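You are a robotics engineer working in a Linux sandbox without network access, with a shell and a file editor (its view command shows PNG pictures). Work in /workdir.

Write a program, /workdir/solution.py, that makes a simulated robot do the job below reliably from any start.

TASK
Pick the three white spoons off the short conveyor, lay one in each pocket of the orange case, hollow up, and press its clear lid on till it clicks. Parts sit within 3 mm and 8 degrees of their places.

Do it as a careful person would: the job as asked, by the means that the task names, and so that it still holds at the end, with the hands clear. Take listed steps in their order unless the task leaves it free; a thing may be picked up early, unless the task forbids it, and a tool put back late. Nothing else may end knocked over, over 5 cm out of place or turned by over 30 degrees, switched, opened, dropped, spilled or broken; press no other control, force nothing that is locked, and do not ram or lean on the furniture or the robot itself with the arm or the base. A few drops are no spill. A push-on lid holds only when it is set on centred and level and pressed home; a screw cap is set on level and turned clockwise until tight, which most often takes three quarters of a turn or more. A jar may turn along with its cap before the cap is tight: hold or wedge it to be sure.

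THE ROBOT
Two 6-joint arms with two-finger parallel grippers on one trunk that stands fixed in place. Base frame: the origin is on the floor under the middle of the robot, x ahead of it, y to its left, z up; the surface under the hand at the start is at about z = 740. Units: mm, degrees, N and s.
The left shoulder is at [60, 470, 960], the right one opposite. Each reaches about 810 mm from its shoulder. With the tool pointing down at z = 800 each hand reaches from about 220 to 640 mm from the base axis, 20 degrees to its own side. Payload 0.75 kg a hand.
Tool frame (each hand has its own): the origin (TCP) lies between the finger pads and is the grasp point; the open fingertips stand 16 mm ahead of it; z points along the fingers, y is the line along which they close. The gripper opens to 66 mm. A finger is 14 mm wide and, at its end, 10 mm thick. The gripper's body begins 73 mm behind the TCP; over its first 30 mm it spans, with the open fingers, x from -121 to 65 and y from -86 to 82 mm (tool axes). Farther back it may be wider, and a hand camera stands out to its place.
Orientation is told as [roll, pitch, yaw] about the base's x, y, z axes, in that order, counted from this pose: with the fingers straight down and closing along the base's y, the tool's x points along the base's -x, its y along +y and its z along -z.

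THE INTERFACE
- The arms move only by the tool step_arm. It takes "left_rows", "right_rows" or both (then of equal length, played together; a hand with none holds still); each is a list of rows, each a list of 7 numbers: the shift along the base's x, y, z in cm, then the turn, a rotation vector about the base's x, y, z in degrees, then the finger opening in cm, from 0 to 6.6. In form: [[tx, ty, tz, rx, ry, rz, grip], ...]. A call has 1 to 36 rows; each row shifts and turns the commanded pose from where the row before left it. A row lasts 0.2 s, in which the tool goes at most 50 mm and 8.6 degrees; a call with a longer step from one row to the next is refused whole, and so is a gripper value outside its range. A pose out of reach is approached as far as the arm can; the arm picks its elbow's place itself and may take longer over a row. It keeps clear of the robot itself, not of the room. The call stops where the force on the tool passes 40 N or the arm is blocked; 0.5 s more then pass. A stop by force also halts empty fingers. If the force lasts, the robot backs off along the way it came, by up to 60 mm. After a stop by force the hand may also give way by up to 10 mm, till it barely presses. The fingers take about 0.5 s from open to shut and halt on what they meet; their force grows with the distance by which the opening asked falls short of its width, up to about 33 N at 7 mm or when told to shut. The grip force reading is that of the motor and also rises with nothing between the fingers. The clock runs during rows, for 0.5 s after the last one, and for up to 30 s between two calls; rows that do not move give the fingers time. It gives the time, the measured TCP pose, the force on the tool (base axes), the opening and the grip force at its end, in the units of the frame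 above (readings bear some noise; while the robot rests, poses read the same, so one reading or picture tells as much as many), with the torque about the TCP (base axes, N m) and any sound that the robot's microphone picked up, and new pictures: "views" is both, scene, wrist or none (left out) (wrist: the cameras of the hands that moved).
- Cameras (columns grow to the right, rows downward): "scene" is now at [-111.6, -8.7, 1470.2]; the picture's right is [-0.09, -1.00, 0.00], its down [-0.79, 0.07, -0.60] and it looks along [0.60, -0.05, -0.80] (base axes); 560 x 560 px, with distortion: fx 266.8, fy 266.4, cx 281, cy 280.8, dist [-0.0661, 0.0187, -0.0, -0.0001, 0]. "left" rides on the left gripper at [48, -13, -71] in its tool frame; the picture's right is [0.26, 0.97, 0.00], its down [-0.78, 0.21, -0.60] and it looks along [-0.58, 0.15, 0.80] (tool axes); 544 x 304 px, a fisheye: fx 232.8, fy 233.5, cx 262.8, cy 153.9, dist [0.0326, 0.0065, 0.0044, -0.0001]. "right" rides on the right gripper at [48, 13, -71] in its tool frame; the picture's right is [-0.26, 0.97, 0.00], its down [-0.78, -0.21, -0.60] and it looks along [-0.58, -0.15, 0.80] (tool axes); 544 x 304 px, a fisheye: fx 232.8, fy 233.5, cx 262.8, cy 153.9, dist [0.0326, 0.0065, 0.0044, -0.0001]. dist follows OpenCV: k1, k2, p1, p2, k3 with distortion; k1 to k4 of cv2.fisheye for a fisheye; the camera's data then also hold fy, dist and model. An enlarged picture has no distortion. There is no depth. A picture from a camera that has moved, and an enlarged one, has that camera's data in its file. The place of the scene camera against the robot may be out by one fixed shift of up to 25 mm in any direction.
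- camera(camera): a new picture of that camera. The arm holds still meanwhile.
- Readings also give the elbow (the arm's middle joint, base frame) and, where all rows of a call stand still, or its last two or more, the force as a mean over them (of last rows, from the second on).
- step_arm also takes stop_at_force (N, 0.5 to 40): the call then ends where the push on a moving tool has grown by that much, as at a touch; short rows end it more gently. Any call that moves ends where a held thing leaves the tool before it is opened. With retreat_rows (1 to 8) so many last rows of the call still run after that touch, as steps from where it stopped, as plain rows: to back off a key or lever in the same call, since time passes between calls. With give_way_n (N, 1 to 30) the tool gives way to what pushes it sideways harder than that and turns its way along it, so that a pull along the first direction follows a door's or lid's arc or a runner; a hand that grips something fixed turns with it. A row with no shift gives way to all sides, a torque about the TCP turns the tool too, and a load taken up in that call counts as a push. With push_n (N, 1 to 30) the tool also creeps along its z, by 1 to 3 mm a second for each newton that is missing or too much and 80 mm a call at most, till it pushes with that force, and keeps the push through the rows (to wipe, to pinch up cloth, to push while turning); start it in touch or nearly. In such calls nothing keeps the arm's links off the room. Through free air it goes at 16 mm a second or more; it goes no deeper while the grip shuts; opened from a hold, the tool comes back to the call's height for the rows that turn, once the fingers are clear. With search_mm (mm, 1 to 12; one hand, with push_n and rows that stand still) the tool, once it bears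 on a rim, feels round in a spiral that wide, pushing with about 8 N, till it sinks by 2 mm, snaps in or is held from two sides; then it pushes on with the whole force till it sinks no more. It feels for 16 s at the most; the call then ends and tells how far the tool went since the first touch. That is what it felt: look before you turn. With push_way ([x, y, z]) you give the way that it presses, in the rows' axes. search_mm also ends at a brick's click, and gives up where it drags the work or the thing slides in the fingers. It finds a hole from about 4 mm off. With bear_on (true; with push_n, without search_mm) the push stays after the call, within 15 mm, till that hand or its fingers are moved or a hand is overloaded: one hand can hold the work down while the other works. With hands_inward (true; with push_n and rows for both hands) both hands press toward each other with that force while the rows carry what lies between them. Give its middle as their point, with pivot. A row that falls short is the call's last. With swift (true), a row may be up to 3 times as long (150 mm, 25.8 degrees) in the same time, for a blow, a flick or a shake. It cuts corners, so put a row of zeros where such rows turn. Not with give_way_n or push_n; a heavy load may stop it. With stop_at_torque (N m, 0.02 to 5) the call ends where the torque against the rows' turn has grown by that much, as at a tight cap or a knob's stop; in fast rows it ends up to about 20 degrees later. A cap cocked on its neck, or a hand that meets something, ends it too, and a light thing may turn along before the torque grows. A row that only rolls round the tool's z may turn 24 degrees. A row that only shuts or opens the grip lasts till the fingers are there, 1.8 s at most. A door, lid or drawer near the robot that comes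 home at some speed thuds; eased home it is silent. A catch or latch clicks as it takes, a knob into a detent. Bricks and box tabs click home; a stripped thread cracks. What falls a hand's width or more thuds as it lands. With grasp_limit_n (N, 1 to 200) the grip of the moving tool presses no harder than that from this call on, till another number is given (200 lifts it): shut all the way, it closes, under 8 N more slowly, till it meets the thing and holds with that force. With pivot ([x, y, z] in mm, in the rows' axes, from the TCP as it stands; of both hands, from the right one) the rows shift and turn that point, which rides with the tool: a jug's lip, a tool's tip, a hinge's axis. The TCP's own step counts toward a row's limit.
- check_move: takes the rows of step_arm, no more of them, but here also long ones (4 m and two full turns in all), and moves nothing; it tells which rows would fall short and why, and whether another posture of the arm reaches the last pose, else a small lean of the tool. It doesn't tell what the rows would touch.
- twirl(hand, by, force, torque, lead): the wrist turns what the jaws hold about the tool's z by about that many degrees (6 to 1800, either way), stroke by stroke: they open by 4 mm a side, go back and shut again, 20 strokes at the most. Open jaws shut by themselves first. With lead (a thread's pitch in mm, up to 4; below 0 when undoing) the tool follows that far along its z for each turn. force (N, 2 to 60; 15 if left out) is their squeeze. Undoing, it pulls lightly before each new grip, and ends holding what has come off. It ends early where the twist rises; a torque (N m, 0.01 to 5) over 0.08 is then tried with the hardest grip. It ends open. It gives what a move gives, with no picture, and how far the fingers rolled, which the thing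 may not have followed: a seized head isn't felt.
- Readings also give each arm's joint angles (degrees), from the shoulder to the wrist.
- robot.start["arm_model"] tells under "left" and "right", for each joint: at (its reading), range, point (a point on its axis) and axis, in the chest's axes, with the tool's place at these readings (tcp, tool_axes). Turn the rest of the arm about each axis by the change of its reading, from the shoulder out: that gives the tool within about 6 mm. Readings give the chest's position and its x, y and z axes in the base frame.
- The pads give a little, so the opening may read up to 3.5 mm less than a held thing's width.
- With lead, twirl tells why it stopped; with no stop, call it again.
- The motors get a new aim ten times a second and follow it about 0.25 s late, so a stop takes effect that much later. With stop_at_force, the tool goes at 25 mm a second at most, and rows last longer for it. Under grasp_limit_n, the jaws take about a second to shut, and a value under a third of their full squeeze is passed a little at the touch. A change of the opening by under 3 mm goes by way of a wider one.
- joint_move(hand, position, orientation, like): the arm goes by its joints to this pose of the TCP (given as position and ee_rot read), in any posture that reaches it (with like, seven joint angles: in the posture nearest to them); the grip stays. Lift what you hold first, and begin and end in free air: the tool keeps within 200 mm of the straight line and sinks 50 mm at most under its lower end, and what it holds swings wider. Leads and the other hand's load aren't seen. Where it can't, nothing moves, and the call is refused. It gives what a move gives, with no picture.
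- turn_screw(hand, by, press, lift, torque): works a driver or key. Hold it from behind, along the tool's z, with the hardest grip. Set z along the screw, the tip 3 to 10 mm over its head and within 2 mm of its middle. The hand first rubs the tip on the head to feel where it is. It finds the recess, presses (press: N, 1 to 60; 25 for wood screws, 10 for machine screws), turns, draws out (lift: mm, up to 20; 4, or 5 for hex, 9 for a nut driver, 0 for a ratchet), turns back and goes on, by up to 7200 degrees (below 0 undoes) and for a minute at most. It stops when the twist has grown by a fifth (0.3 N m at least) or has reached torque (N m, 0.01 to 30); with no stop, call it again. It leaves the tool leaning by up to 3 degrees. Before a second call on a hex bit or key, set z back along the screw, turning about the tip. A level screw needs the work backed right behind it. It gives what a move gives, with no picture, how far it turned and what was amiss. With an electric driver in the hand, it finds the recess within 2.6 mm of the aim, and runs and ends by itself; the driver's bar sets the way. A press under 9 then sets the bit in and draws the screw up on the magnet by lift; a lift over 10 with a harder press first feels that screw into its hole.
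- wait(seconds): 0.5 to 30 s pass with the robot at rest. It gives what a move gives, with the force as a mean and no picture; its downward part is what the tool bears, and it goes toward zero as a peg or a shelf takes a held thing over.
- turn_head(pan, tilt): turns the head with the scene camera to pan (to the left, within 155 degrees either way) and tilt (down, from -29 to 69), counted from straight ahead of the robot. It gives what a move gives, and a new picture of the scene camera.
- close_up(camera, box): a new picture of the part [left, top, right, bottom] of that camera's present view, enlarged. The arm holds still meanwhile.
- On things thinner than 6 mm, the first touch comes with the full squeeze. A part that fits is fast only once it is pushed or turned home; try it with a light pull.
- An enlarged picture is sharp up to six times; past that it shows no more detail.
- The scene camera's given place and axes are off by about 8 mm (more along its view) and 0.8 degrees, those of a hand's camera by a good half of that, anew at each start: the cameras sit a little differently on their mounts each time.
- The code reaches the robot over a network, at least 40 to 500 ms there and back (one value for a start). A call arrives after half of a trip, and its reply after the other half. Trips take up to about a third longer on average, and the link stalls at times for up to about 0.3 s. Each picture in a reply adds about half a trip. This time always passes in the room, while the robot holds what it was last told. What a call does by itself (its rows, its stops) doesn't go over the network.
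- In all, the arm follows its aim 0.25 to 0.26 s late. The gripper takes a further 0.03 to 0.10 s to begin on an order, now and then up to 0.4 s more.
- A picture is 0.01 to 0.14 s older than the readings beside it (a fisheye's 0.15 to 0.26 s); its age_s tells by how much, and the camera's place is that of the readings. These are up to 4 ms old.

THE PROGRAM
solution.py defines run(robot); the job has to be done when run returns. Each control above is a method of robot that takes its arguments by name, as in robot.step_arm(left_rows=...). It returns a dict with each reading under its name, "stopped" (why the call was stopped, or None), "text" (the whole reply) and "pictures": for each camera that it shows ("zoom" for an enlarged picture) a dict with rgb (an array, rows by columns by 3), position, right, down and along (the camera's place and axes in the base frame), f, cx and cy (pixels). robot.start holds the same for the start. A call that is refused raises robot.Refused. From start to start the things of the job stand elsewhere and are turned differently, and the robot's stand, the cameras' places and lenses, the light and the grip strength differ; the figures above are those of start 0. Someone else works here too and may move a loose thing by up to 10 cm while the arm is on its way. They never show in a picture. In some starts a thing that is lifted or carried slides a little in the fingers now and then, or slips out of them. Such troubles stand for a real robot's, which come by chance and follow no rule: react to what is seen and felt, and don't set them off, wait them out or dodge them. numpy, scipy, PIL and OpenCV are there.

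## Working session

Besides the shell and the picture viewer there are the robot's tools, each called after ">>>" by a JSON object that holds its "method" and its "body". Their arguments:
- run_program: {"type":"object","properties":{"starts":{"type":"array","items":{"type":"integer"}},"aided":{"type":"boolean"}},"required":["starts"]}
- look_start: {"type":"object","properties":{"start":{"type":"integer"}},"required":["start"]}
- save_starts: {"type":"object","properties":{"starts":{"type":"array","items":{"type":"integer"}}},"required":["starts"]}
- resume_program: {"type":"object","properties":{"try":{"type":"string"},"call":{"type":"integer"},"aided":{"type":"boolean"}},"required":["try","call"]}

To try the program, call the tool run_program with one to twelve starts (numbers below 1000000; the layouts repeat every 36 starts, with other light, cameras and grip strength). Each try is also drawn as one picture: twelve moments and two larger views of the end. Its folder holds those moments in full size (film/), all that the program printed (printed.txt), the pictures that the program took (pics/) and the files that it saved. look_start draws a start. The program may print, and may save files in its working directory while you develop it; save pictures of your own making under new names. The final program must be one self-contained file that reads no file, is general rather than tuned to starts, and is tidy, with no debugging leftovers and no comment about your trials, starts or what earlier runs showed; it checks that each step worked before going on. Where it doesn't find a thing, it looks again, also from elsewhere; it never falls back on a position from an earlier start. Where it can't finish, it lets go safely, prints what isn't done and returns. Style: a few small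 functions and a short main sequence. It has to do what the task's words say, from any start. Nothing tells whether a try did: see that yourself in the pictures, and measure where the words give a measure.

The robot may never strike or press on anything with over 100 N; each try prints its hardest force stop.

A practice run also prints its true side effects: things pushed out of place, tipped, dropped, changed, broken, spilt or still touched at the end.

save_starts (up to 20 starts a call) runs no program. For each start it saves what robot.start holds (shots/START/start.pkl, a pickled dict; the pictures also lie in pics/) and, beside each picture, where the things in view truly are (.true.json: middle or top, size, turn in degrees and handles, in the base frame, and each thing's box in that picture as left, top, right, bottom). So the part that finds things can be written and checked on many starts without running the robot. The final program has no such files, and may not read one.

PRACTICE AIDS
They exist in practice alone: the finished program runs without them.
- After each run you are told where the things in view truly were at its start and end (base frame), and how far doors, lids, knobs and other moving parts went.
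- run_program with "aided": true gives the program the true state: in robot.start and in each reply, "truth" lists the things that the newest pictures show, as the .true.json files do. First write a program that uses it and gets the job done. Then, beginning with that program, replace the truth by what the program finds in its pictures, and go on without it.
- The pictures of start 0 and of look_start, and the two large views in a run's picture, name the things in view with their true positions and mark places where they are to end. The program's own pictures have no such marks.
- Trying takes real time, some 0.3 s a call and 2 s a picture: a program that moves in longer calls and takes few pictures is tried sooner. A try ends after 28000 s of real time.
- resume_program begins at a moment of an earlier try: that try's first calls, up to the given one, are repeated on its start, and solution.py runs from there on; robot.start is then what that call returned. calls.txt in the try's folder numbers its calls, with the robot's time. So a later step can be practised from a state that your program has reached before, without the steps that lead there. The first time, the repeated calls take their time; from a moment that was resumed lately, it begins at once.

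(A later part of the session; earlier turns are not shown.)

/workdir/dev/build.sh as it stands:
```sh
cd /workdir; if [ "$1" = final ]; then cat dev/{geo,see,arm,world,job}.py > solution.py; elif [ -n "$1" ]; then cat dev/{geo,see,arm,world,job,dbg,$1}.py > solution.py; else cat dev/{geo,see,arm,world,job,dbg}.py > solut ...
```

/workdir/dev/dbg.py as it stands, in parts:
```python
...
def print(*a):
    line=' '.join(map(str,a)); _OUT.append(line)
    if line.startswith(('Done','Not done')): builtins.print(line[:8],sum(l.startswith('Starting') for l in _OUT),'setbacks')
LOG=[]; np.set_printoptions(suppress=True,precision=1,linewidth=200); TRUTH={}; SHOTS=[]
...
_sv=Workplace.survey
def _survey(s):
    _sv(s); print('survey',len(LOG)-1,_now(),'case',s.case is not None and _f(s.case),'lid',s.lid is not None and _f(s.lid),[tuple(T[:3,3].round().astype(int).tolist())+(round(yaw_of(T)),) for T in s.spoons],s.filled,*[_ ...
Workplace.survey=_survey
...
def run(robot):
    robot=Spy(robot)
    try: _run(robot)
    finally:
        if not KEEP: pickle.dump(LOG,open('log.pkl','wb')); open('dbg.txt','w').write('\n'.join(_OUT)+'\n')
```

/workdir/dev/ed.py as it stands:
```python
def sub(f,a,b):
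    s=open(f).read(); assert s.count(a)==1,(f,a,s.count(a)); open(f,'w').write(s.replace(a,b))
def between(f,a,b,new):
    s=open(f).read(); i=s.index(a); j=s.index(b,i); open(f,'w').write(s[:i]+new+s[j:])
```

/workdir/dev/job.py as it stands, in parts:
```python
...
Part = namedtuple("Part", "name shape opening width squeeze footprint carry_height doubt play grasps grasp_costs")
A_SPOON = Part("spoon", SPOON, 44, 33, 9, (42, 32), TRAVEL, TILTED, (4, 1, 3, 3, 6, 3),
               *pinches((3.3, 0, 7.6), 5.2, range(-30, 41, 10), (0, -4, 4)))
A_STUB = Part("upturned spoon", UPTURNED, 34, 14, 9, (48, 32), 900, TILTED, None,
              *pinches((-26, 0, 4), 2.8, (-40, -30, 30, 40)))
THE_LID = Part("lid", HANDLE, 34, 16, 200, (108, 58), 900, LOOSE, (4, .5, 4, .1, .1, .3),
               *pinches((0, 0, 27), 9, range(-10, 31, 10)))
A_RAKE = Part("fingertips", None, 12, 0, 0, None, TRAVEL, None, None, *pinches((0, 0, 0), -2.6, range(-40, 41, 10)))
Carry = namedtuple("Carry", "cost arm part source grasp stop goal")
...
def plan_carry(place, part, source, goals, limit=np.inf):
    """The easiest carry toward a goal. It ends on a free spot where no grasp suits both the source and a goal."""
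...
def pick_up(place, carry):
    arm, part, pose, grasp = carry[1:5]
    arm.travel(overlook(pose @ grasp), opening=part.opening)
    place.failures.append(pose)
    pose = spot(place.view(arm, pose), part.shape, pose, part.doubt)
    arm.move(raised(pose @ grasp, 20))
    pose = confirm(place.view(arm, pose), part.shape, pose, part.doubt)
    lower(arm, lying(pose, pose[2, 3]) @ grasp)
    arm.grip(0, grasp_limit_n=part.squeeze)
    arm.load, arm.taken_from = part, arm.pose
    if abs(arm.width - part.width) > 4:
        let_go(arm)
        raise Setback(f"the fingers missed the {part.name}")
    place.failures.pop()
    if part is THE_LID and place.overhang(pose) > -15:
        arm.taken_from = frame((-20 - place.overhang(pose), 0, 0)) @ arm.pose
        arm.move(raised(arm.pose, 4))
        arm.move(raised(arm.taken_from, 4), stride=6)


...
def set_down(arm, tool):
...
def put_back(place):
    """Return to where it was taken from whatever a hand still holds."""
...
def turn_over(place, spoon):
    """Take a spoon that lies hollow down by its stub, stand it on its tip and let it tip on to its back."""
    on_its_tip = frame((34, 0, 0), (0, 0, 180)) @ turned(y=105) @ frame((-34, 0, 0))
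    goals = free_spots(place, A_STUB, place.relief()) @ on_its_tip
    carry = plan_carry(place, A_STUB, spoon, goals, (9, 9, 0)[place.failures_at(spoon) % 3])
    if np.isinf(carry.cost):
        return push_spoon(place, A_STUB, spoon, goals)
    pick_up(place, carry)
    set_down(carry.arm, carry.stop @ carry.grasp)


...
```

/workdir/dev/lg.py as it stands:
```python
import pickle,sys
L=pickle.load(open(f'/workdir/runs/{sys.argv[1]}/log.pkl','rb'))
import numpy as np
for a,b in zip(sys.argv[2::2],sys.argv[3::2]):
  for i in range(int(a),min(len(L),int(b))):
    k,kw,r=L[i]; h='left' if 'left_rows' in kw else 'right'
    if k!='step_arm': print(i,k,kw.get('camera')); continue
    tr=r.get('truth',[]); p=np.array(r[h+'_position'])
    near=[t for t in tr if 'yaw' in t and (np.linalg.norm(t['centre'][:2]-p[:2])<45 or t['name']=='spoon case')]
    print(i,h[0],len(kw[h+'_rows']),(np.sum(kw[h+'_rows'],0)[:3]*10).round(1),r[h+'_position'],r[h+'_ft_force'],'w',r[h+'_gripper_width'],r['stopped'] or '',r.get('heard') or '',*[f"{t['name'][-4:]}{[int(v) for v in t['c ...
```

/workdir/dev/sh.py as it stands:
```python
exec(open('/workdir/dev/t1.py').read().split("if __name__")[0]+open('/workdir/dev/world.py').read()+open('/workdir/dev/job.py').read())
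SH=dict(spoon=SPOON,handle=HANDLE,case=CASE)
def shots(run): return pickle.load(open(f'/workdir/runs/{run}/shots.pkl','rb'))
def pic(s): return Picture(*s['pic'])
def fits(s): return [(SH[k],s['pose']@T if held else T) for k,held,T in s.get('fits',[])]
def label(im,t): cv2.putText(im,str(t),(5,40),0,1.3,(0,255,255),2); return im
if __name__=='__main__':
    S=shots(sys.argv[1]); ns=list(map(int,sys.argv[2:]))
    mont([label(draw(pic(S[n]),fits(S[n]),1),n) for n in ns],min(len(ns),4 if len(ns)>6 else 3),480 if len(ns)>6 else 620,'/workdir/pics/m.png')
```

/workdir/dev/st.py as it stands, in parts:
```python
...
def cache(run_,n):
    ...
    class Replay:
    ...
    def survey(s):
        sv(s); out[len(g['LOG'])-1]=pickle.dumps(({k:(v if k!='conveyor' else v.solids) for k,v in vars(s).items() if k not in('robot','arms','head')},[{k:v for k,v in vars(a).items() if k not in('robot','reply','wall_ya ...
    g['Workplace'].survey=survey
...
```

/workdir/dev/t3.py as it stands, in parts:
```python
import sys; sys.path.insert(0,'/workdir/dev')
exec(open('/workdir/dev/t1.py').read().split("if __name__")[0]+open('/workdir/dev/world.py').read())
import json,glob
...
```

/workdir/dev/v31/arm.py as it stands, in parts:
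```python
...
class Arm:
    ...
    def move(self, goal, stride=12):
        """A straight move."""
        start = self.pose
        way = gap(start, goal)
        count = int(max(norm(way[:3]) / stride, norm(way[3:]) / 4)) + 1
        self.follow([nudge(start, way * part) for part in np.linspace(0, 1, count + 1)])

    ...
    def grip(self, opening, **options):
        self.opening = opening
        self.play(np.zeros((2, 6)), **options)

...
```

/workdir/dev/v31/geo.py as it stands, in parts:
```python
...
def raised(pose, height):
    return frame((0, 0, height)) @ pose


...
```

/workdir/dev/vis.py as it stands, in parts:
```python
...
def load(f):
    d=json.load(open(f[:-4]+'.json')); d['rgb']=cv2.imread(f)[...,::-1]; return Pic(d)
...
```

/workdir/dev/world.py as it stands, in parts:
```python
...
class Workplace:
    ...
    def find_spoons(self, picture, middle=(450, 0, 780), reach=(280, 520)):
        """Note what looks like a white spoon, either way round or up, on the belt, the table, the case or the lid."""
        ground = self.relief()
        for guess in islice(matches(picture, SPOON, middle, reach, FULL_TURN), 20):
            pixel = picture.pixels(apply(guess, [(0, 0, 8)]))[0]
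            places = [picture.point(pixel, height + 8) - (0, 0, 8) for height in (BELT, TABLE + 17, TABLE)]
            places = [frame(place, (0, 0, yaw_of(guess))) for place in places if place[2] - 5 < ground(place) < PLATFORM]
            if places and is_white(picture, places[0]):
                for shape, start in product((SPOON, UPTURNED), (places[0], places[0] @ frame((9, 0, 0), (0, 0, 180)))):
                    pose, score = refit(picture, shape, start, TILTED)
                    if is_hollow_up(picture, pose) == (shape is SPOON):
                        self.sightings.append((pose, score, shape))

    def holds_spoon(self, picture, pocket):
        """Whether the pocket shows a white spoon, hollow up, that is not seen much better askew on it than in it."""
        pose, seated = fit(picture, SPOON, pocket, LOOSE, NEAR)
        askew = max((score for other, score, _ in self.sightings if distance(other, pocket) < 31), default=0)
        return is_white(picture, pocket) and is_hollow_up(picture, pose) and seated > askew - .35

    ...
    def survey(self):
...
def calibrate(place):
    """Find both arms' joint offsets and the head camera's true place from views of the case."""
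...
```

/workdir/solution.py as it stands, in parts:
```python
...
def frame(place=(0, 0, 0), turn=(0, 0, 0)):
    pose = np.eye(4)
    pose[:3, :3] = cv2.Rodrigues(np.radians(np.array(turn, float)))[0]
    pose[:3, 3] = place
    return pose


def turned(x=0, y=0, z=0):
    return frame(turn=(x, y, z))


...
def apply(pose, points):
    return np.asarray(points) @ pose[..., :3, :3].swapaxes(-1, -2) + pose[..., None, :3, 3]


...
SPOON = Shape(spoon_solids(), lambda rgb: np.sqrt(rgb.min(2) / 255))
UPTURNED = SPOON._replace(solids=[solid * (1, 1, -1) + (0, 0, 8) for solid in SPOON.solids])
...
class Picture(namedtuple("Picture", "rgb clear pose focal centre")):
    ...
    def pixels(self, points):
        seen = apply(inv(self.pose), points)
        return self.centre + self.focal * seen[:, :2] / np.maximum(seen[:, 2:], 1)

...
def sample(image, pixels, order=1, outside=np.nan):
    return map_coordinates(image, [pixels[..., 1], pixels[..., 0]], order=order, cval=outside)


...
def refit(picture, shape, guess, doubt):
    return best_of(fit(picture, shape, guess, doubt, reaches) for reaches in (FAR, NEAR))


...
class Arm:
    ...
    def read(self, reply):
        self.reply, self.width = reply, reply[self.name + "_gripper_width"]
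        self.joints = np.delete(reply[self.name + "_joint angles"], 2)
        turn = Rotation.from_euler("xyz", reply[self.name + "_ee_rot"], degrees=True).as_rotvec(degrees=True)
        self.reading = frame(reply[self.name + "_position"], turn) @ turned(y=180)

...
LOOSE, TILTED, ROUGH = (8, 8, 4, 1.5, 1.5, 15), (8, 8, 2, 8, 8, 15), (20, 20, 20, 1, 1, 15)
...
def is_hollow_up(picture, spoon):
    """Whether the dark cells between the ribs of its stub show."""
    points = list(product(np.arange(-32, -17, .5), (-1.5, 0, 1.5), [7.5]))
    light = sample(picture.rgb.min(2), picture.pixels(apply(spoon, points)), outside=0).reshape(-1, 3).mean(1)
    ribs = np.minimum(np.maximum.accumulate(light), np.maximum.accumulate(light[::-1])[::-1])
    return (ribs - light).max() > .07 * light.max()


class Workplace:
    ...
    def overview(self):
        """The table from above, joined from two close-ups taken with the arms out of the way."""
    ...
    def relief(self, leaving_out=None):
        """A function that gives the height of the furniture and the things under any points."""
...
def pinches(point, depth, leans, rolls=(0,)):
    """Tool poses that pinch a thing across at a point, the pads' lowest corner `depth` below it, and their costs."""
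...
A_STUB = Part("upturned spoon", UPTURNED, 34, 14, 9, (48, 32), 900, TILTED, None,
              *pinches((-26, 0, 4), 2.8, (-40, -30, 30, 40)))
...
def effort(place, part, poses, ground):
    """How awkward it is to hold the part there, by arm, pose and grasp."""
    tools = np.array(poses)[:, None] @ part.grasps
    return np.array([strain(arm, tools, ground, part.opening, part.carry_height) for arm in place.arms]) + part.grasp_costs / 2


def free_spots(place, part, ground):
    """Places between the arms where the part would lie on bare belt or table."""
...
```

View /workdir/pics/m.png

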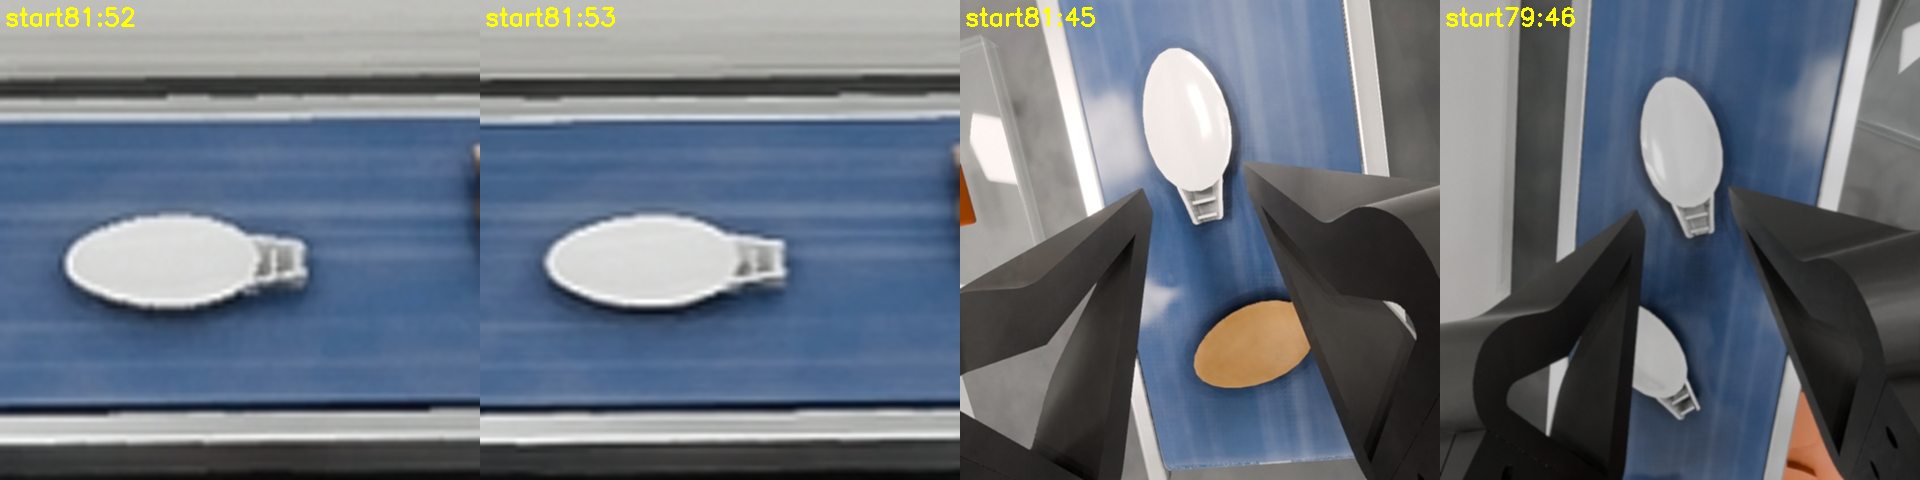

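```bash
cd /workdir; export OMP_NUM_THREADS=1; sed -n 63,76p runs/031_start81/dbg.txt | cut -c1-200; python3 dev/lg.py 031_start81 166 180; sed -n 43,54p runs/031_start79/dbg.txt | cut -c1-200;  python3 dev/lg.py 031_start79 150 158 277 286; cat dev/p2.py | head -20; cat shots/0/pics/000_scene.true.json | head -60
```

```text
plan 164 spoon left cost -0.7 from (448.5 139.5 809.9 y-58.5 r0.0 p0.0) lean -0 roll 0 to (328.4 281.8 754.1 y-9.5 r-0.0 p0.1) 0
    166 long spoon (455.3 138.7 808.4 y-50.1 r0.0 p0.0) d [ 6.8 -0.7 -1.6  8.5] 0.54 true [464.0, 147.0, 814.0] y-51.0 t180
    168 long spoon (456.6 137.7 805.5 y-50.4 r-6.2 p-5.4) d [ 1.3 -1.  -2.9 -0.1] 0.59 true [464.0, 147.0, 814.0] y-51.0 t180
      settle 174 6 [-1.1  0.2  1.9  0.2  0.1  0.3] [6.8, -5.8, -0.5]
    gripped 175 32.8 7.6
    178 held long spoon [-3.6 -0.1  3.7  1.   3.   3.6] 0.57 true [337.0, 285.0, 871.0] y-13.0 t178
    178 spoon case (337.6 340.6 740.5 y-99.7 r0.1 p0.0) d [-0.8 -0.4  0.4 -0.1] 0.78 true [339.0, 348.0, 750.0] y-98.0 t0
    180 held long spoon [-0.4  0.2  0.9 -0.1 -1.5  0.5] 0.61 true [329.0, 292.0, 790.0] y-10.0 t176
    180 spoon case (338.4 341.0 739.1 y-99.6 r0.1 p0.0) d [ 0.8  0.4 -1.4  0. ] 0.56 true [339.0, 348.0, 750.0] y-98.0 t0
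      settle 184 4 [ 0.1 -0.4 -0.5 -0.1  0.   0.3] [0.9, -1.2, 2.6]
      settle 185 1 [-0.6 -0.1 -0.  -0.1  0.1  0.3] [-1.0, -0.1, 3.3]
    188 spoon case (338.5 341.0 739.1 y-99.9 r0.1 p0.0) d [ 0.1 -0.  -0.  -0.3] 0.72 true [339.0, 348.0, 750.0] y-98.0 t0
    188 long spoon (325.4 280.6 751.9 y-6.3 r-8.6 p-4.2) d [-2.7 -1.3 -1.3  3.9] 0.55 true [331.0, 289.0, 758.0] y-8.0 t180
Starting the step again: the spoon has not gone down into its pocket
166 close_up left
167 l 4 [ 15.3  -1.4 -15.2] [463.9, 146.8, 845.1] [-7.2, 5.9, 1.3] w 44.0   case[339, 348, 750] -98 t0 poon[464, 147, 814] -51 t180
168 close_up left
169 l 3 [ -0.3  -1.1 -23. ] [467.4, 143.1, 826.0] [1.0, -0.6, 2.7] w 44.0   case[339, 348, 750] -98 t0 poon[464, 147, 814] -51 t180
170 l 2 [-2.2  1.1 -2.2] [466.3, 143.2, 825.2] [-0.3, 0.0, 5.0] w 43.8   case[339, 348, 750] -98 t0 poon[464, 147, 814] -51 t180
171 l 2 [-1.   0.8 -1.5] [466.3, 143.3, 825.2] [1.4, -1.5, 6.9] w 43.9   case[339, 348, 750] -98 t0 poon[464, 147, 814] -51 t180
172 l 2 [-3.3 -2.1 -1.5] [466.3, 143.2, 825.2] [6.1, -4.0, 7.0] w 43.9   case[339, 348, 750] -98 t0 poon[464, 147, 814] -51 t180
173 l 2 [-1.   0.8 -1.5] [466.2, 143.2, 825.2] [7.9, -5.8, 8.8] w 43.9   case[339, 348, 750] -98 t0 poon[464, 147, 814] -51 t180
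174 l 2 [ 3.4 -2.8 16.2] [464.1, 144.4, 825.3] [6.8, -5.8, -0.5] w 43.9   case[339, 348, 750] -98 t0 poon[464, 147, 814] -51 t180
175 l 2 [0. 0. 0.] [462.1, 146.5, 825.2] [1.8, -0.2, -0.5] w 32.8   case[339, 348, 750] -98 t0 poon[462, 147, 814] -54 t180
176 l 5 [-0.2  0.5 46.3] [460.5, 147.4, 863.8] [0.4, 0.3, -4.6] w 32.8   case[339, 348, 750] -98 t0 poon[460, 148, 853] -54 t179
177 l 10 [-124.5  144.7    4.4] [337.4, 284.3, 882.8] [5.0, -3.4, -0.9] w 32.8   case[339, 348, 750] -98 t0 poon[337, 285, 871] -13 t178
178 close_up left
179 l 8 [-11.5   3.  -88.4] [327.9, 290.8, 801.6] [1.1, 0.5, 3.6] w 32.8   case[339, 348, 750] -98 t0 poon[329, 292, 790] -10 t176
plan 135 spoon right cost 0.7 from (501.8 -91.4 809.6 y-66.1 r0.0 p0.0) lean 10 roll 0 to (368.2 -83.2 754.2 y178.7 r0.0 p0.0) 0
    137 long spoon (507.7 -91.3 806.7 y-74.3 r0.0 p0.0) d [ 5.9  0.1 -2.9 -8.3] 0.78 true [502.0, -94.0, 814.0] y-76.0 t180
    139 long spoon (509.1 -91.5 804.2 y-76.8 r2.4 p-2.5) d [ 1.3 -0.1 -2.5 -2.5] 0.87 true [502.0, -94.0, 814.0] y-76.0 t180
      settle 142 3 [-0.6  0.7  4.9  0.1 -0.1  0.1] [-1.2, -0.6, -1.1]
Starting the step again: something holds the fingers up
survey 148 335.4 case (368.1 -83.2 740.2 y88.7 r0.0 p-0.1) lid (352.3 -322.3 739.9 y77.1 r-0.0 p-0.0) [(502, -91, 810, -66)] {0, 2}
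plan 148 spoon right cost 0.4 from (501.9 -91.4 809.6 y-66.1 r0.0 p0.0) lean -10 roll 0 to (368.1 -83.2 754.2 y178.7 r0.1 p0.0) 0
    150 long spoon (509.0 -95.7 808.0 y-76.7 r0.0 p0.0) d [  7.1  -4.3  -1.6 -10.6] 0.75 true [502.0, -94.0, 814.0] y-76.0 t180
    152 long spoon (508.7 -93.5 805.1 y-76.7 r-1.1 p2.8) d [-0.3  2.2 -2.9 -0. ] 0.75 true [502.0, -94.0, 814.0] y-76.0 t180
      settle 155 3 [ 0.6 -0.3  3.8  0.3 -0.3 -0.2] [12.7, 9.2, -1.2]
  # 156 367.6 stopped in row 1 (right hand): the held thing left the tool; the commanded pose is now the 
Starting the step again: stopped in row 1 (right hand): the held thing left the tool; the commanded pose is now the measured one
150 close_up right
151 r 4 [9.  8.7 1.8] [507.9, -106.6, 843.4] [13.1, 8.1, -1.1] w 44.5   case[361, -86, 750] 89 t0 poon[502, -94, 814] -76 t180
152 close_up right
153 r 3 [ -4.8   0.7 -34.8] [507.6, -103.9, 825.1] [0.1, 0.2, 3.6] w 44.5   case[361, -86, 750] 89 t0 poon[502, -94, 814] -76 t180
154 r 2 [-2.3  0.1 -4. ] [507.8, -104.0, 825.0] [6.1, 2.1, 7.6] w 43.9   case[361, -86, 750] 89 t0 poon[502, -94, 814] -76 t180
155 r 2 [ 3.1  2.3 17. ] [505.6, -104.0, 824.8] [12.7, 9.2, -1.2] w 44.6   case[361, -86, 750] 89 t0 poon[502, -94, 814] -76 t180
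156 r 2 [0. 0. 0.] [504.3, -101.1, 832.9] [4.9, 4.0, 1.6] w 0.0 stopped in row 1 (right hand): the held thing left the tool; the commanded pose is now the measured one  case[361, -86, 750] 89 t0 poon[502, -93, 814] -77 t180
157 r 4 [ 1.4  0.8 42.6] [504.1, -101.1, 863.6] [4.1, 2.8, -3.0] w 0.0   case[361, -86, 750] 89 t0 poon[502, -93, 814] -77 t180
277 close_up right
278 r 3 [ 16.1   9.5 -11.8] [515.2, -96.3, 841.9] [-11.4, -8.3, 0.5] w 43.8   case[361, -86, 750] 89 t0 poon[513, -92, 814] -96 t180
279 close_up right
280 r 3 [ -1.2  -3.8 -22.4] [515.9, -98.0, 824.8] [4.2, 4.2, 6.5] w 43.2   case[361, -86, 750] 89 t0 poon[513, -92, 814] -96 t180
281 r 2 [ 0.1 -0.5 -2.3] [516.0, -98.0, 824.9] [-10.1, -7.1, 5.1] w 43.5   case[361, -86, 750] 89 t0 poon[513, -92, 814] -96 t180
282 r 2 [-1.7 -1.8 -5.4] [516.0, -97.9, 824.9] [-4.0, -2.7, 8.2] w 43.5   case[361, -86, 750] 89 t0 poon[513, -92, 814] -96 t180
283 r 2 [ 3.1  2.3 21. ] [514.2, -99.9, 825.1] [5.9, 6.2, -0.2] w 43.9   case[361, -86, 750] 89 t0 poon[513, -92, 814] -96 t180
284 r 2 [0. 0. 0.] [515.7, -100.9, 833.0] [-7.6, -4.7, -1.4] w 0.1 stopped in row 2 (right hand): the held thing left the tool; the commanded pose is now the measured one  case[361, -86, 750] 89 t0 poon[514, -92, 814] -96 t180
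285 r 4 [ 1.4  0.8 42.5] [516.0, -100.1, 863.0] [-0.7, -1.6, -4.5] w 0.1   case[361, -86, 750] 89 t0 poon[514, -92, 814] -96 t180
exec(open('/workdir/dev/sh.py').read().split("if __name__=='__main__':\n    S=")[0]); exec(open('/workdir/dev/st.py').read())
class Replay:
    def __init__(s,L): s.L=L; s.i=0; s.start=L[0][2]
    def __getattr__(s,k):
        def g(**kw):
            s.i+=1; assert s.L[s.i][0]==k,(s.i,k,s.L[s.i][0]); return s.L[s.i][2]
        return g
Arm.park=lambda a:None
out=[]
for run_,n in (('025_start57',89),('025_start69',170),('025_start39',104),('025_start42',106)):
    p=load(run_,n); L=pickle.load(open(f'/workdir/runs/{run_}/log.pkl','rb')); p.robot=R=Replay(L); p.head=L[1][2]['pictures']['scene']; R.i=n-2; top=p.overview()
    print(run_,p.belt[:3,3],p.conveyor.solids[1][:,1].min(),[(t['centre'],t['yaw'],t['tilt']) for t in L[n][2]['truth'] if 'scorch' in t['name'] or t['name']=='long spoon' and t['centre'][2]>800])
    im=draw(top,[(Shape([s[s[:,2]>0] for s in p.conveyor.solids],None),p.belt)]+[(SPOON,T) for T in p.spoons],3)
    c=(top.pixels([p.belt[:3,3]+(0,260,70)])[0]*3).astype(int); out.append(np.ascontiguousarray(im[max(c[1]-360,0):c[1]+360,c[0]-300:c[0]+300]))
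mont(out,4,600,'/workdir/pics/m.png')
{"time_s": 0.0, "things": [{"name": "spoon case", "centre": [417.0, 81.0, 750.0], "size": [192.0, 92.0, 21.0], "yaw": 116.0, "tilt": 0, "foot_top_z": [740.0, 761.0], "box": [198, 264, 263, 309]}, {"name": "long spoon", "centre": [556.0, 189.0, 814.0], "size": [68.0, 34.0, 8.0], "yaw": -52.0, "tilt": 0, "foot_top_z": [810.0, 818.0], "box": [187, 236, 202, 249]}, {"name": "long spoon", "centre": [550.0, -5.0, 814.0], "size": [68.0, 34.0, 8.0], "yaw": 162.0, "tilt": 0, "foot_top_z": [810.0, 818.0], "box": [249, 231, 259, 246]}, {"name": "long spoon", "centre": [525.0, -104.0, 814.0], "size": [68.0, 34.0, 8.0], "yaw": -65.0, "tilt": 0, "foot_top_z": [810.0, 818.0], "box": [275, 237, 292, 248]}, {"name": "case lid", "centre": [398.0, -163.0, 757.0], "size": [191.0, 91.0, 34.0], "yaw": -105.0, "tilt": 0, "foot_top_z": [740.0, 774.0], "box": [275, 268, 335, 300]}, {"name": "long scorched spoon", "centre": [550.0, -200.0, 814.0], "size": [68.0, 34.0, 8.0], "yaw": -160.0, "tilt": 0, "foot_top_z": [810.0, 818.0], "box": [305, 230, 318, 242]}, {"name": "long scorched spoon", "centre": [555.0, 95.0, 814.0], "size": [68.0, 34.0, 8.0], "yaw": 38.0, "tilt": 0, "foot_top_z": [810.0, 818.0], "box": [217, 234, 232, 247]}]}
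```

```bash
cd /workdir; export OMP_NUM_THREADS=1; python3 dev/lg.py 031_start79 126 133;  python3 dev/lg.py 031_start81 109 115; cat dev/p9.py; grep -h "left the tool" runs/0{2[0-9],31}_*/dbg.txt | grep -c '#'; grep -l "left the tool" runs/0{2[0-9],31}_*/dbg.txt; python3 - <<'E'
import pickle
for r,n in (('031_start79',130),('031_start81',112)):
    L=pickle.load(open(f'/workdir/runs/{r}/log.pkl','rb')); print(len(L[n][1][list(L[n][1])[0]]), L[n][2]['stopped'], L[n][2].get('heard'))
E
```

```text
126 r 2 [1.8 2.  3.2] [509.1, -109.9, 831.6] [-9.5, -7.6, 0.4] w 44.5   case[361, -86, 750] 89 t0 poon[505, -105, 814] -47 t0
127 r 2 [-2.8  3.8 -2.3] [508.9, -110.0, 829.7] [-9.3, -10.4, 0.6] w 44.5   case[361, -86, 750] 89 t0 poon[505, -105, 814] -47 t0
128 r 2 [0. 0. 0.] [509.2, -109.0, 829.6] [-10.0, -8.8, 0.8] w 32.9   case[361, -86, 750] 89 t0 poon[505, -105, 814] -48 t0
129 r 5 [ 1.7  1.7 53.3] [510.2, -107.6, 865.3] [0.8, 0.9, -4.3] w 32.9   case[361, -86, 750] 89 t0 poon[506, -104, 850] -47 t0
130 r 24 [-129.6   17.2    2.5] [457.5, -93.7, 876.3] [-8.6, -8.3, -0.4] w 15.1 stopped in row 12 (right hand): the held thing left the tool; the commanded pose is now the measured one  case[361, -86, 750] 89 t0 poon[502, -94, 814] -76 t180
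131 r 2 [0. 0. 0.] [458.7, -93.5, 876.4] [-7.0, -6.3, -0.6] w 0.9   case[361, -86, 750] 89 t0 poon[502, -94, 814] -76 t180
132 r 27 [-136.3 -409.5  124.3] [328.7, -500.5, 1006.7] [7.3, 0.8, 1.3] w 66.0   case[361, -86, 750] 89 t0
109 l 2 [ 0.5 -2.7  1.4] [484.4, -5.1, 826.7] [-8.2, 7.3, 2.5] w 43.5   case[339, 348, 750] -98 t0 poon[484, -12, 814] 92 t0
110 l 2 [0. 0. 0.] [485.5, -6.8, 826.4] [4.8, -4.2, 2.6] w 33.0   case[339, 348, 750] -98 t0 poon[486, -13, 814] 92 t0
111 l 5 [ 1.8 -1.5 57.3] [484.7, -6.0, 863.7] [1.2, -0.3, -4.2] w 33.0   case[339, 348, 750] -98 t0 poon[485, -13, 852] 91 t1
112 l 9 [-27.4 110.9   3.5] [456.4, 100.3, 879.7] [-1.4, 1.4, -0.4] w 12.1 stopped in row 9 (left hand): the held thing left the tool; the commanded pose is now the measured one  case[339, 348, 750] -98 t0
113 l 2 [0. 0. 0.] [456.4, 100.5, 879.7] [-2.3, 0.6, -0.6] w 0.0   case[339, 348, 750] -98 t0
114 l 23 [-129.4  409.   121.8] [331.1, 504.2, 1008.5] [6.0, -0.2, 0.4] w 66.1   case[339, 348, 750] -98 t0
import re,glob,sys
n=0;c=0
for f in sorted(glob.glob('/workdir/runs/02[3-8]_start*/dbg.txt')):
    t=open(f).read(); n+=1
    for blk in t.split('\nplan ')[1:]:
        c+=' spoon ' in blk[:20] and 'gripped' in blk
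        if 'left the tool' in blk or 'does not look' in blk:
            g=re.search(r'gripped (\d+)',blk); m=re.search(r'# (\d+) \S+ stopped in row (\d+).*?(thud)?\n',blk)
            if not g or not m: continue
            s=re.search(r'survey.*',blk); h=blk.split('\n')[0]
            print(f[14:25],h.split()[1],'from',re.search(r'from \((\S+ \S+ \S+)',h)[1],'to',re.search(r'to \((\S+ \S+ \S+)',h)[1],'call+',int(m[1])-int(g[1]),'row',m[2],m[3] or '',s and (re.search(r'\[\(.*\)\]',s[0]) or [''])[0] if 'spoon' in h else re.search(r'lid (\(\S+ \S+ \S+|False)',s[0])[1] if s else '')
print(n,c)
19
runs/026_start57/dbg.txt
runs/027_start50/dbg.txt
runs/027_start51/dbg.txt
runs/027_start55/dbg.txt
runs/027_start61/dbg.txt
runs/028_start50/dbg.txt
runs/028_start65/dbg.txt
runs/028_start72/dbg.txt
runs/029_start37/dbg.txt
runs/031_start79/dbg.txt
runs/031_start81/dbg.txt
runs/031_start86/dbg.txt
24 stopped in row 12 (right hand): the held thing left the tool; the commanded pose is now the measured one None
9 stopped in row 9 (left hand): the held thing left the tool; the commanded pose is now the measured one None
```

```bash
cd /workdir; export OMP_NUM_THREADS=1; cat > dev/q4.py <<'E'
exec(open('/workdir/solution.py').read().split('import pickle,time')[0]); exec(open('/workdir/dev/st.py').read())
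import time
for run_,n in (('032_start79',42),('032_start81',41)):
    p=load(run_,n); ground=p.relief(); spots=free_spots(p,A_STUB,ground)
    print(run_,p.belt[:3,3],len(spots),(spots[:,2,3]>800).sum())
    for name,T in (('tip 98',frame((34,0,0),(0,0,180))@turned(y=98)@frame((-34,0,0))),('stub 112',frame((-34,0,0),(0,0,180))@turned(y=-112)@frame((34,0,-8)))):
        leans=range(-40,41,10); part=A_STUB._replace(opening=44,grasps=pinches((6.3,0,0),0,leans)[0],grasp_costs=0*pinches((6.3,0,0),0,leans)[1])
        e=effort(p,part,spots@T,ground)
        print(name,[(l,y,int((e[:,:,2*i+j]<1.5).sum())) for i,l in enumerate(leans) for j,y in enumerate((0,180)) if (e[:,:,2*i+j]<1.5).any()])
E
time python3 dev/q4.py
cat > dev/q5.py <<'E'
exec(open('/workdir/dev/p2.py').read().split("out=[]")[0])
run_,n='032_start81',54
p=load(run_,n); L=pickle.load(open(f'/workdir/runs/{run_}/log.pkl','rb')); p.robot=R=Replay(L); p.head=L[1][2]['pictures']['scene']; R.i=n-3; top=p.overview()
T=p.upturned[0]
for sh in (SPOON,UPTURNED):
    pose,score=refit(top,sh,T,TILTED); points = list(product(np.arange(-32, -17, .5), (-1.5, 0, 1.5), [7.5]))
    print(pose[:3,3],score,is_hollow_up(top,pose),sample(top.rgb.min(2), top.pixels(apply(pose, points)), outside=0).reshape(-1, 3).mean(1).round())
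c=top.pixels([T[:3,3]])[0]; cv2.imwrite('/workdir/pics/m.png',cv2.resize(cv2.getRectSubPix(top.rgb,(110,60),tuple(c))[...,::-1],None,fx=6,fy=6))
E
python3 dev/q5.py
```

```text
Traceback (most recent call last):
  File "/workdir/dev/q4.py", line 4, in <module>
    p=load(run_,n); ground=p.relief(); spots=free_spots(p,A_STUB,ground)
  File "<string>", line 24, in load
  File "<string>", line 19, in cache
  File "<string>", line 1131, in run
  File "<string>", line 1109, in run
  File "<string>", line 1023, in run
  File "<string>", line 1118, in advance
  File "<string>", line 17, in survey
_pickle.PicklingError: Can't pickle <class '__main__.Shape'>: it's not the same object as __main__.Shape

real	0m31.922s
user	0m28.527s
sys	0m1.261s
Traceback (most recent call last):
  File "/workdir/dev/q5.py", line 3, in <module>
    p=load(run_,n); L=pickle.load(open(f'/workdir/runs/{run_}/log.pkl','rb')); p.robot=R=Replay(L); p.head=L[1][2]['pictures']['scene']; R.i=n-3; top=p.overview()
  File "<string>", line 24, in load
  File "<string>", line 19, in cache
  File "<string>", line 1131, in run
  File "<string>", line 1109, in run
  File "<string>", line 1023, in run
  File "<string>", line 1118, in advance
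  File "<string>", line 17, in survey
_pickle.PicklingError: Can't pickle <class '__main__.Shape'>: it's not the same object as __main__.Shape
```

```bash
cd /workdir; export OMP_NUM_THREADS=1; python3 - <<'E'
import sys; sys.path.insert(0,'dev')
from ed import *
sub('dev/st.py',"if k not in('robot','arms','head')","if k not in('robot','arms','head','sightings')")
sub('dev/dbg.py',"""def _survey(s):
    _sv(s);""","""_STATES={}
def _survey(s):
    _sv(s); _STATES[len(LOG)-1]=pickle.dumps(({k:(v if k!='conveyor' else v.solids) for k,v in vars(s).items() if k not in('robot','arms','head','sightings')},[{k:v for k,v in vars(a).items() if k not in('robot','reply','load')} for a in s.arms]))
    _sv2(s)
def _sv2(s):
    pass;""")
sub('dev/dbg.py',"pickle.dump(LOG,open('log.pkl','wb'));","pickle.dump(LOG,open('log.pkl','wb')); pickle.dump(_STATES,open('states.pkl','wb'));")
E
python3 dev/q5.py; python3 dev/q4.py
```

```text
stopped IndexError('list index out of range')
[472.6  -1.7 809.9] 0.7327148520951061 True [153. 179. 198. 203. 203. 187. 167. 162. 156. 153. 150. 150. 152. 158. 169. 186. 193. 189. 179. 165. 158. 154. 164. 177. 190. 203. 212. 219. 217. 214.]
[478.9  -1.4 810.2] 0.7423632455606373 False [161. 163. 165. 166. 166. 166. 164. 162. 165. 168. 172. 176. 180. 183. 184. 185. 187. 190. 191. 191. 191. 190. 188. 193. 199. 206. 212. 215. 217. 218.]
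stopped IndexError('list index out of range')
032_start79 [499.7 -94.6 740. ] 666 20
tip 98 [(-40, 0, 10), (-30, 0, 9), (20, 180, 2), (30, 180, 26), (40, 180, 49)]
stub 112 [(-40, 180, 9), (30, 0, 2), (40, 0, 19)]
032_start81 [482.1  94.2 740. ] 536 8
tip 98 [(-40, 0, 4), (-30, 0, 4), (20, 180, 2), (30, 180, 13), (40, 180, 37)]
stub 112 [(-40, 180, 4), (30, 0, 2), (40, 0, 6)][ WARN:0@61.636] global loadsave.cpp:1063 imwrite_ Unsupported depth image for selected encoder is fallbacked to CV_8U.
```

View /workdir/pics/m.png

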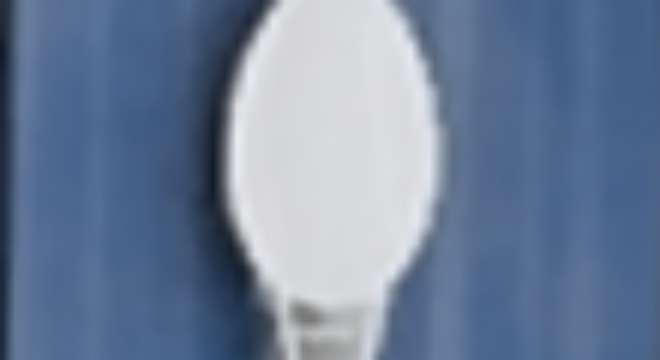

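```bash
cd /workdir/dev; python3 - <<'E'
from ed import *
between('world.py','                for shape, start in product((SPOON, UPTURNED)','\n    def holds_spoon','''                for start in (places[0], places[0] @ frame((9, 0, 0), (0, 0, 180))):
                    sighting = *refit(picture, SPOON, start, TILTED), SPOON
                    if not is_hollow_up(picture, sighting[0]):
                        sighting = *refit(picture, UPTURNED, start, TILTED), UPTURNED
                    self.sightings.append(sighting)
''')
between('job.py','A_STUB = Part(','THE_LID = Part','''AN_UPTURNED = Part("upturned spoon", UPTURNED, 44, 33, 9, (42, 32), 900, TILTED, None,
                   *pinches((3.5, 0, 0), -2, (-40, -30, 30, 40)))
''')
s=open('job.py').read().replace('A_STUB','AN_UPTURNED').replace('turned(y=105)','turned(y=98)'); open('job.py','w').write(s)
sub('job.py','''    arm.grip(0, grasp_limit_n=part.squeeze)
''','''    if part is AN_UPTURNED:
        arm.move(raised(arm.pose, -7))
    arm.grip(0, grasp_limit_n=part.squeeze)
''')
E
cat > flip.py <<'E'
# practice only: first turn the spoons hollow down, to rehearse turning them back
_adv=advance; _todo=[3]
_UP=A_SPOON._replace(carry_height=900)
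def advance(place):
    if not place.calibrated: calibrate(place)
    if _todo[0]:
        _todo[0]-=1; put_back(place); place.survey()
        goals=free_spots(place,AN_UPTURNED,place.relief())@frame((34,0,0),(0,0,180))@turned(y=105)@frame((-34,0,-8))
        cs=[plan_carry(place,_UP,s,goals) for s in place.spoons if not any(s is u for u in place.upturned)]
        cs=[c for c in cs if c.goal is not None and np.isfinite(c.cost)]
        if cs:
            c=min(cs,key=lambda c:c.cost); print('REHEARSE'); pick_up(place,c); set_down(c.arm,c.stop@c.grasp)
        return False
    return _adv(place)
def fill_a_pocket(place):
    print('Done turning'); raise SystemExit
def draw_case_out(place): fill_a_pocket(place)
_run2=run
def run(robot):
    try: _run2(robot)
    except SystemExit: pass
E
cd ..; bash dev/build.sh flip
```

```text
1139 solution.py
```

>>> {"method": "run_program", "body": {"starts": [77,82], "aided": true}}

```text
start 77: the program ran to its end; ended at 194 s after 51 calls; force stops 0; side effects: none; picture: runs/033_start77/film.png
truly, at the start (base frame, mm): spoon case middle [382.0, 71.0, 750.0], turned 103.0 degrees; long spoon middle [555.0, 189.0, 814.0], turned 131.0 degrees; long spoon middle [548.0, -35.0, 814.0], turned 175.0 degrees; long spoon middle [556.0, -141.0, 814.0], turned -78.0 degrees; case lid middle [368.0, -174.0, 757.0], turned -91.0 degrees; long scorched spoon middle [550.0, -250.0, 814.0], turned -160.0 degrees; long scorched spoon middle [555.0, 45.0, 814.0], turned 38.0 degrees
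truly, at the end (base frame, mm): spoon case middle [382.0, 71.0, 750.0], turned 103.0 degrees; long spoon middle [555.0, 189.0, 814.0], turned 131.0 degrees; long spoon middle [548.0, -35.0, 814.0], turned 175.0 degrees; long spoon middle [556.0, -141.0, 814.0], turned -78.0 degrees; case lid middle [368.0, -174.0, 757.0], turned -91.0 degrees; long scorched spoon middle [550.0, -250.0, 814.0], turned -160.0 degrees; door lever middle [722.0, 611.0, 1021.0], turned to -0.0 degrees (shut 0.0, open 40.0)
truly, parts that move: door lever turns from 0 (shut) to 40 (open) degrees: -0 at the start, -0 to -0 on the way, -0 at the end
Done tur 0 setbacks

start 82: the program ran to its end; ended at 175 s after 52 calls; force stops 0; side effects: none; picture: runs/033_start82/film.png
truly, at the start (base frame, mm): spoon case middle [361.0, 147.0, 750.0], turned 101.0 degrees; long spoon middle [504.0, 257.0, 814.0], turned -32.0 degrees; long spoon middle [490.0, -15.0, 814.0], turned 168.0 degrees; long spoon middle [510.0, -120.0, 814.0], turned 85.0 degrees; case lid middle [347.0, -103.0, 757.0], turned -104.0 degrees; long scorched spoon middle [500.0, -200.0, 814.0], turned -160.0 degrees; long scorched spoon middle [505.0, 95.0, 814.0], turned 38.0 degrees
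truly, at the end (base frame, mm): spoon case middle [361.0, 147.0, 750.0], turned 101.0 degrees; long spoon middle [504.0, 257.0, 814.0], turned -32.0 degrees; long spoon middle [490.0, -15.0, 814.0], turned 168.0 degrees; long spoon middle [510.0, -120.0, 814.0], turned 85.0 degrees; case lid middle [347.0, -103.0, 757.0], turned -104.0 degrees; door lever middle [672.0, 661.0, 1021.0], turned to -0.0 degrees (shut 0.0, open 40.0); long scorched spoon middle [500.0, -200.0, 814.0], turned -160.0 degrees
truly, parts that move: door lever turns from 0 (shut) to 40 (open) degrees: -0 at the start, -0 to -0 on the way, -0 at the end
Done tur 0 setbacks
```

```bash
cd /workdir; for s in 77 82; do grep -v "settle\|calibrated" runs/033_start$s/dbg.txt | sed 's/case (.*) lid ([^)]*)//' | cut -c1-220; done
```

```text
survey 42 100.3  [(547, 187, 810, 132), (550, -138, 810, -77), (541, -33, 810, 174)] set() tilts []
survey 45 100.3  [(547, 187, 810, 132), (550, -138, 810, -77), (541, -32, 810, 174)] set() tilts []
survey 48 100.3  [(547, 187, 810, 132), (550, -138, 810, -77), (541, -32, 810, 174)] set() tilts []
survey 51 100.3  [(547, 187, 810, 132), (550, -138, 810, -77), (541, -32, 810, 174)] set() tilts []
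Done turning
survey 43 102.9  [(507, -112, 810, 86), (498, 260, 810, -31), (485, -8, 810, 169)] set() tilts []
survey 46 102.9  [(507, -112, 810, 86), (498, 260, 810, -31), (485, -8, 810, 168)] set() tilts []
survey 49 102.9  [(507, -112, 810, 86), (498, 260, 810, -31), (485, -8, 810, 168)] set() tilts []
survey 52 102.9  [(507, -112, 810, 86), (498, 260, 810, -31), (485, -8, 810, 168)] set() tilts []
Done turning
```

```bash
cd /workdir/dev; python3 - <<'E'
from ed import *
sub('job.py','(-40, -30, 30, 40)))','range(-40, 41, 10)))')
sub('flip.py','''        _todo[0]-=1; put_back(place); place.survey()
''','''        put_back(place); place.survey()
''')
sub('flip.py','''        cs=[c for c in cs if c.goal is not None and np.isfinite(c.cost)]
        if cs:
            c=min(cs,key=lambda c:c.cost); print('REHEARSE');''','''        cs=[c for c in cs if np.isfinite(c.cost)]
        if not cs: _todo[0]=0
        if cs:
            c=min(cs,key=lambda c:c.cost); print('REHEARSE'); _todo[0]-=c.goal is not None;''')
sub('flip.py','_todo=[3]','_todo=[2]')
E
cd ..; bash dev/build.sh flip
```

```text
1140 solution.py
```

>>> {"method": "run_program", "body": {"starts": [77,82], "aided": true}}

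```text
start 77: the program ran to its end; ended at 855 s after 252 calls; force stops 0; side effects: none; picture: runs/034_start77/film.png
truly, at the start (base frame, mm): spoon case middle [382.0, 71.0, 750.0], turned 103.0 degrees; long spoon middle [555.0, 189.0, 814.0], turned 131.0 degrees; long spoon middle [548.0, -35.0, 814.0], turned 175.0 degrees; long spoon middle [556.0, -141.0, 814.0], turned -78.0 degrees; case lid middle [368.0, -174.0, 757.0], turned -91.0 degrees; long scorched spoon middle [550.0, -250.0, 814.0], turned -160.0 degrees; long scorched spoon middle [555.0, 45.0, 814.0], turned 38.0 degrees
truly, at the end (base frame, mm): spoon case middle [382.0, 71.0, 750.0], turned 103.0 degrees; long spoon middle [605.0, 71.0, 813.0], turned -33.0 degrees; long spoon middle [506.0, -39.0, 814.0], turned -88.0 degrees; long spoon middle [556.0, -141.0, 814.0], turned -78.0 degrees; case lid middle [368.0, -174.0, 757.0], turned -91.0 degrees; long scorched spoon middle [550.0, -250.0, 814.0], turned -160.0 degrees; door lever middle [722.0, 611.0, 1021.0], turned to -0.0 degrees (shut 0.0, open 40.0)
truly, parts that move: door lever turns from 0 (shut) to 40 (open) degrees: -0 at the start, -0 to -0 on the way, -0 at the end
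Done tur 8 setbacks

start 82: the program ran to its end; ended at 196 s after 64 calls; force stops 0; side effects: none; picture: runs/034_start82/film.png
truly, at the start (base frame, mm): spoon case middle [361.0, 147.0, 750.0], turned 101.0 degrees; long spoon middle [504.0, 257.0, 814.0], turned -32.0 degrees; long spoon middle [490.0, -15.0, 814.0], turned 168.0 degrees; long spoon middle [510.0, -120.0, 814.0], turned 85.0 degrees; case lid middle [347.0, -103.0, 757.0], turned -104.0 degrees; long scorched spoon middle [500.0, -200.0, 814.0], turned -160.0 degrees; long scorched spoon middle [505.0, 95.0, 814.0], turned 38.0 degrees
truly, at the end (base frame, mm): spoon case middle [361.0, 147.0, 750.0], turned 101.0 degrees; long spoon middle [498.0, 187.0, 814.0], turned 13.0 degrees; long spoon middle [490.0, -15.0, 814.0], turned 168.0 degrees; long spoon middle [510.0, -120.0, 814.0], turned 85.0 degrees; case lid middle [347.0, -103.0, 757.0], turned -104.0 degrees; door lever middle [672.0, 661.0, 1021.0], turned to -0.0 degrees (shut 0.0, open 40.0); long scorched spoon middle [500.0, -200.0, 814.0], turned -160.0 degrees
truly, parts that move: door lever turns from 0 (shut) to 40 (open) degrees: -0 at the start, -0 to -0 on the way, -0 at the end
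Done tur 0 setbacks
```

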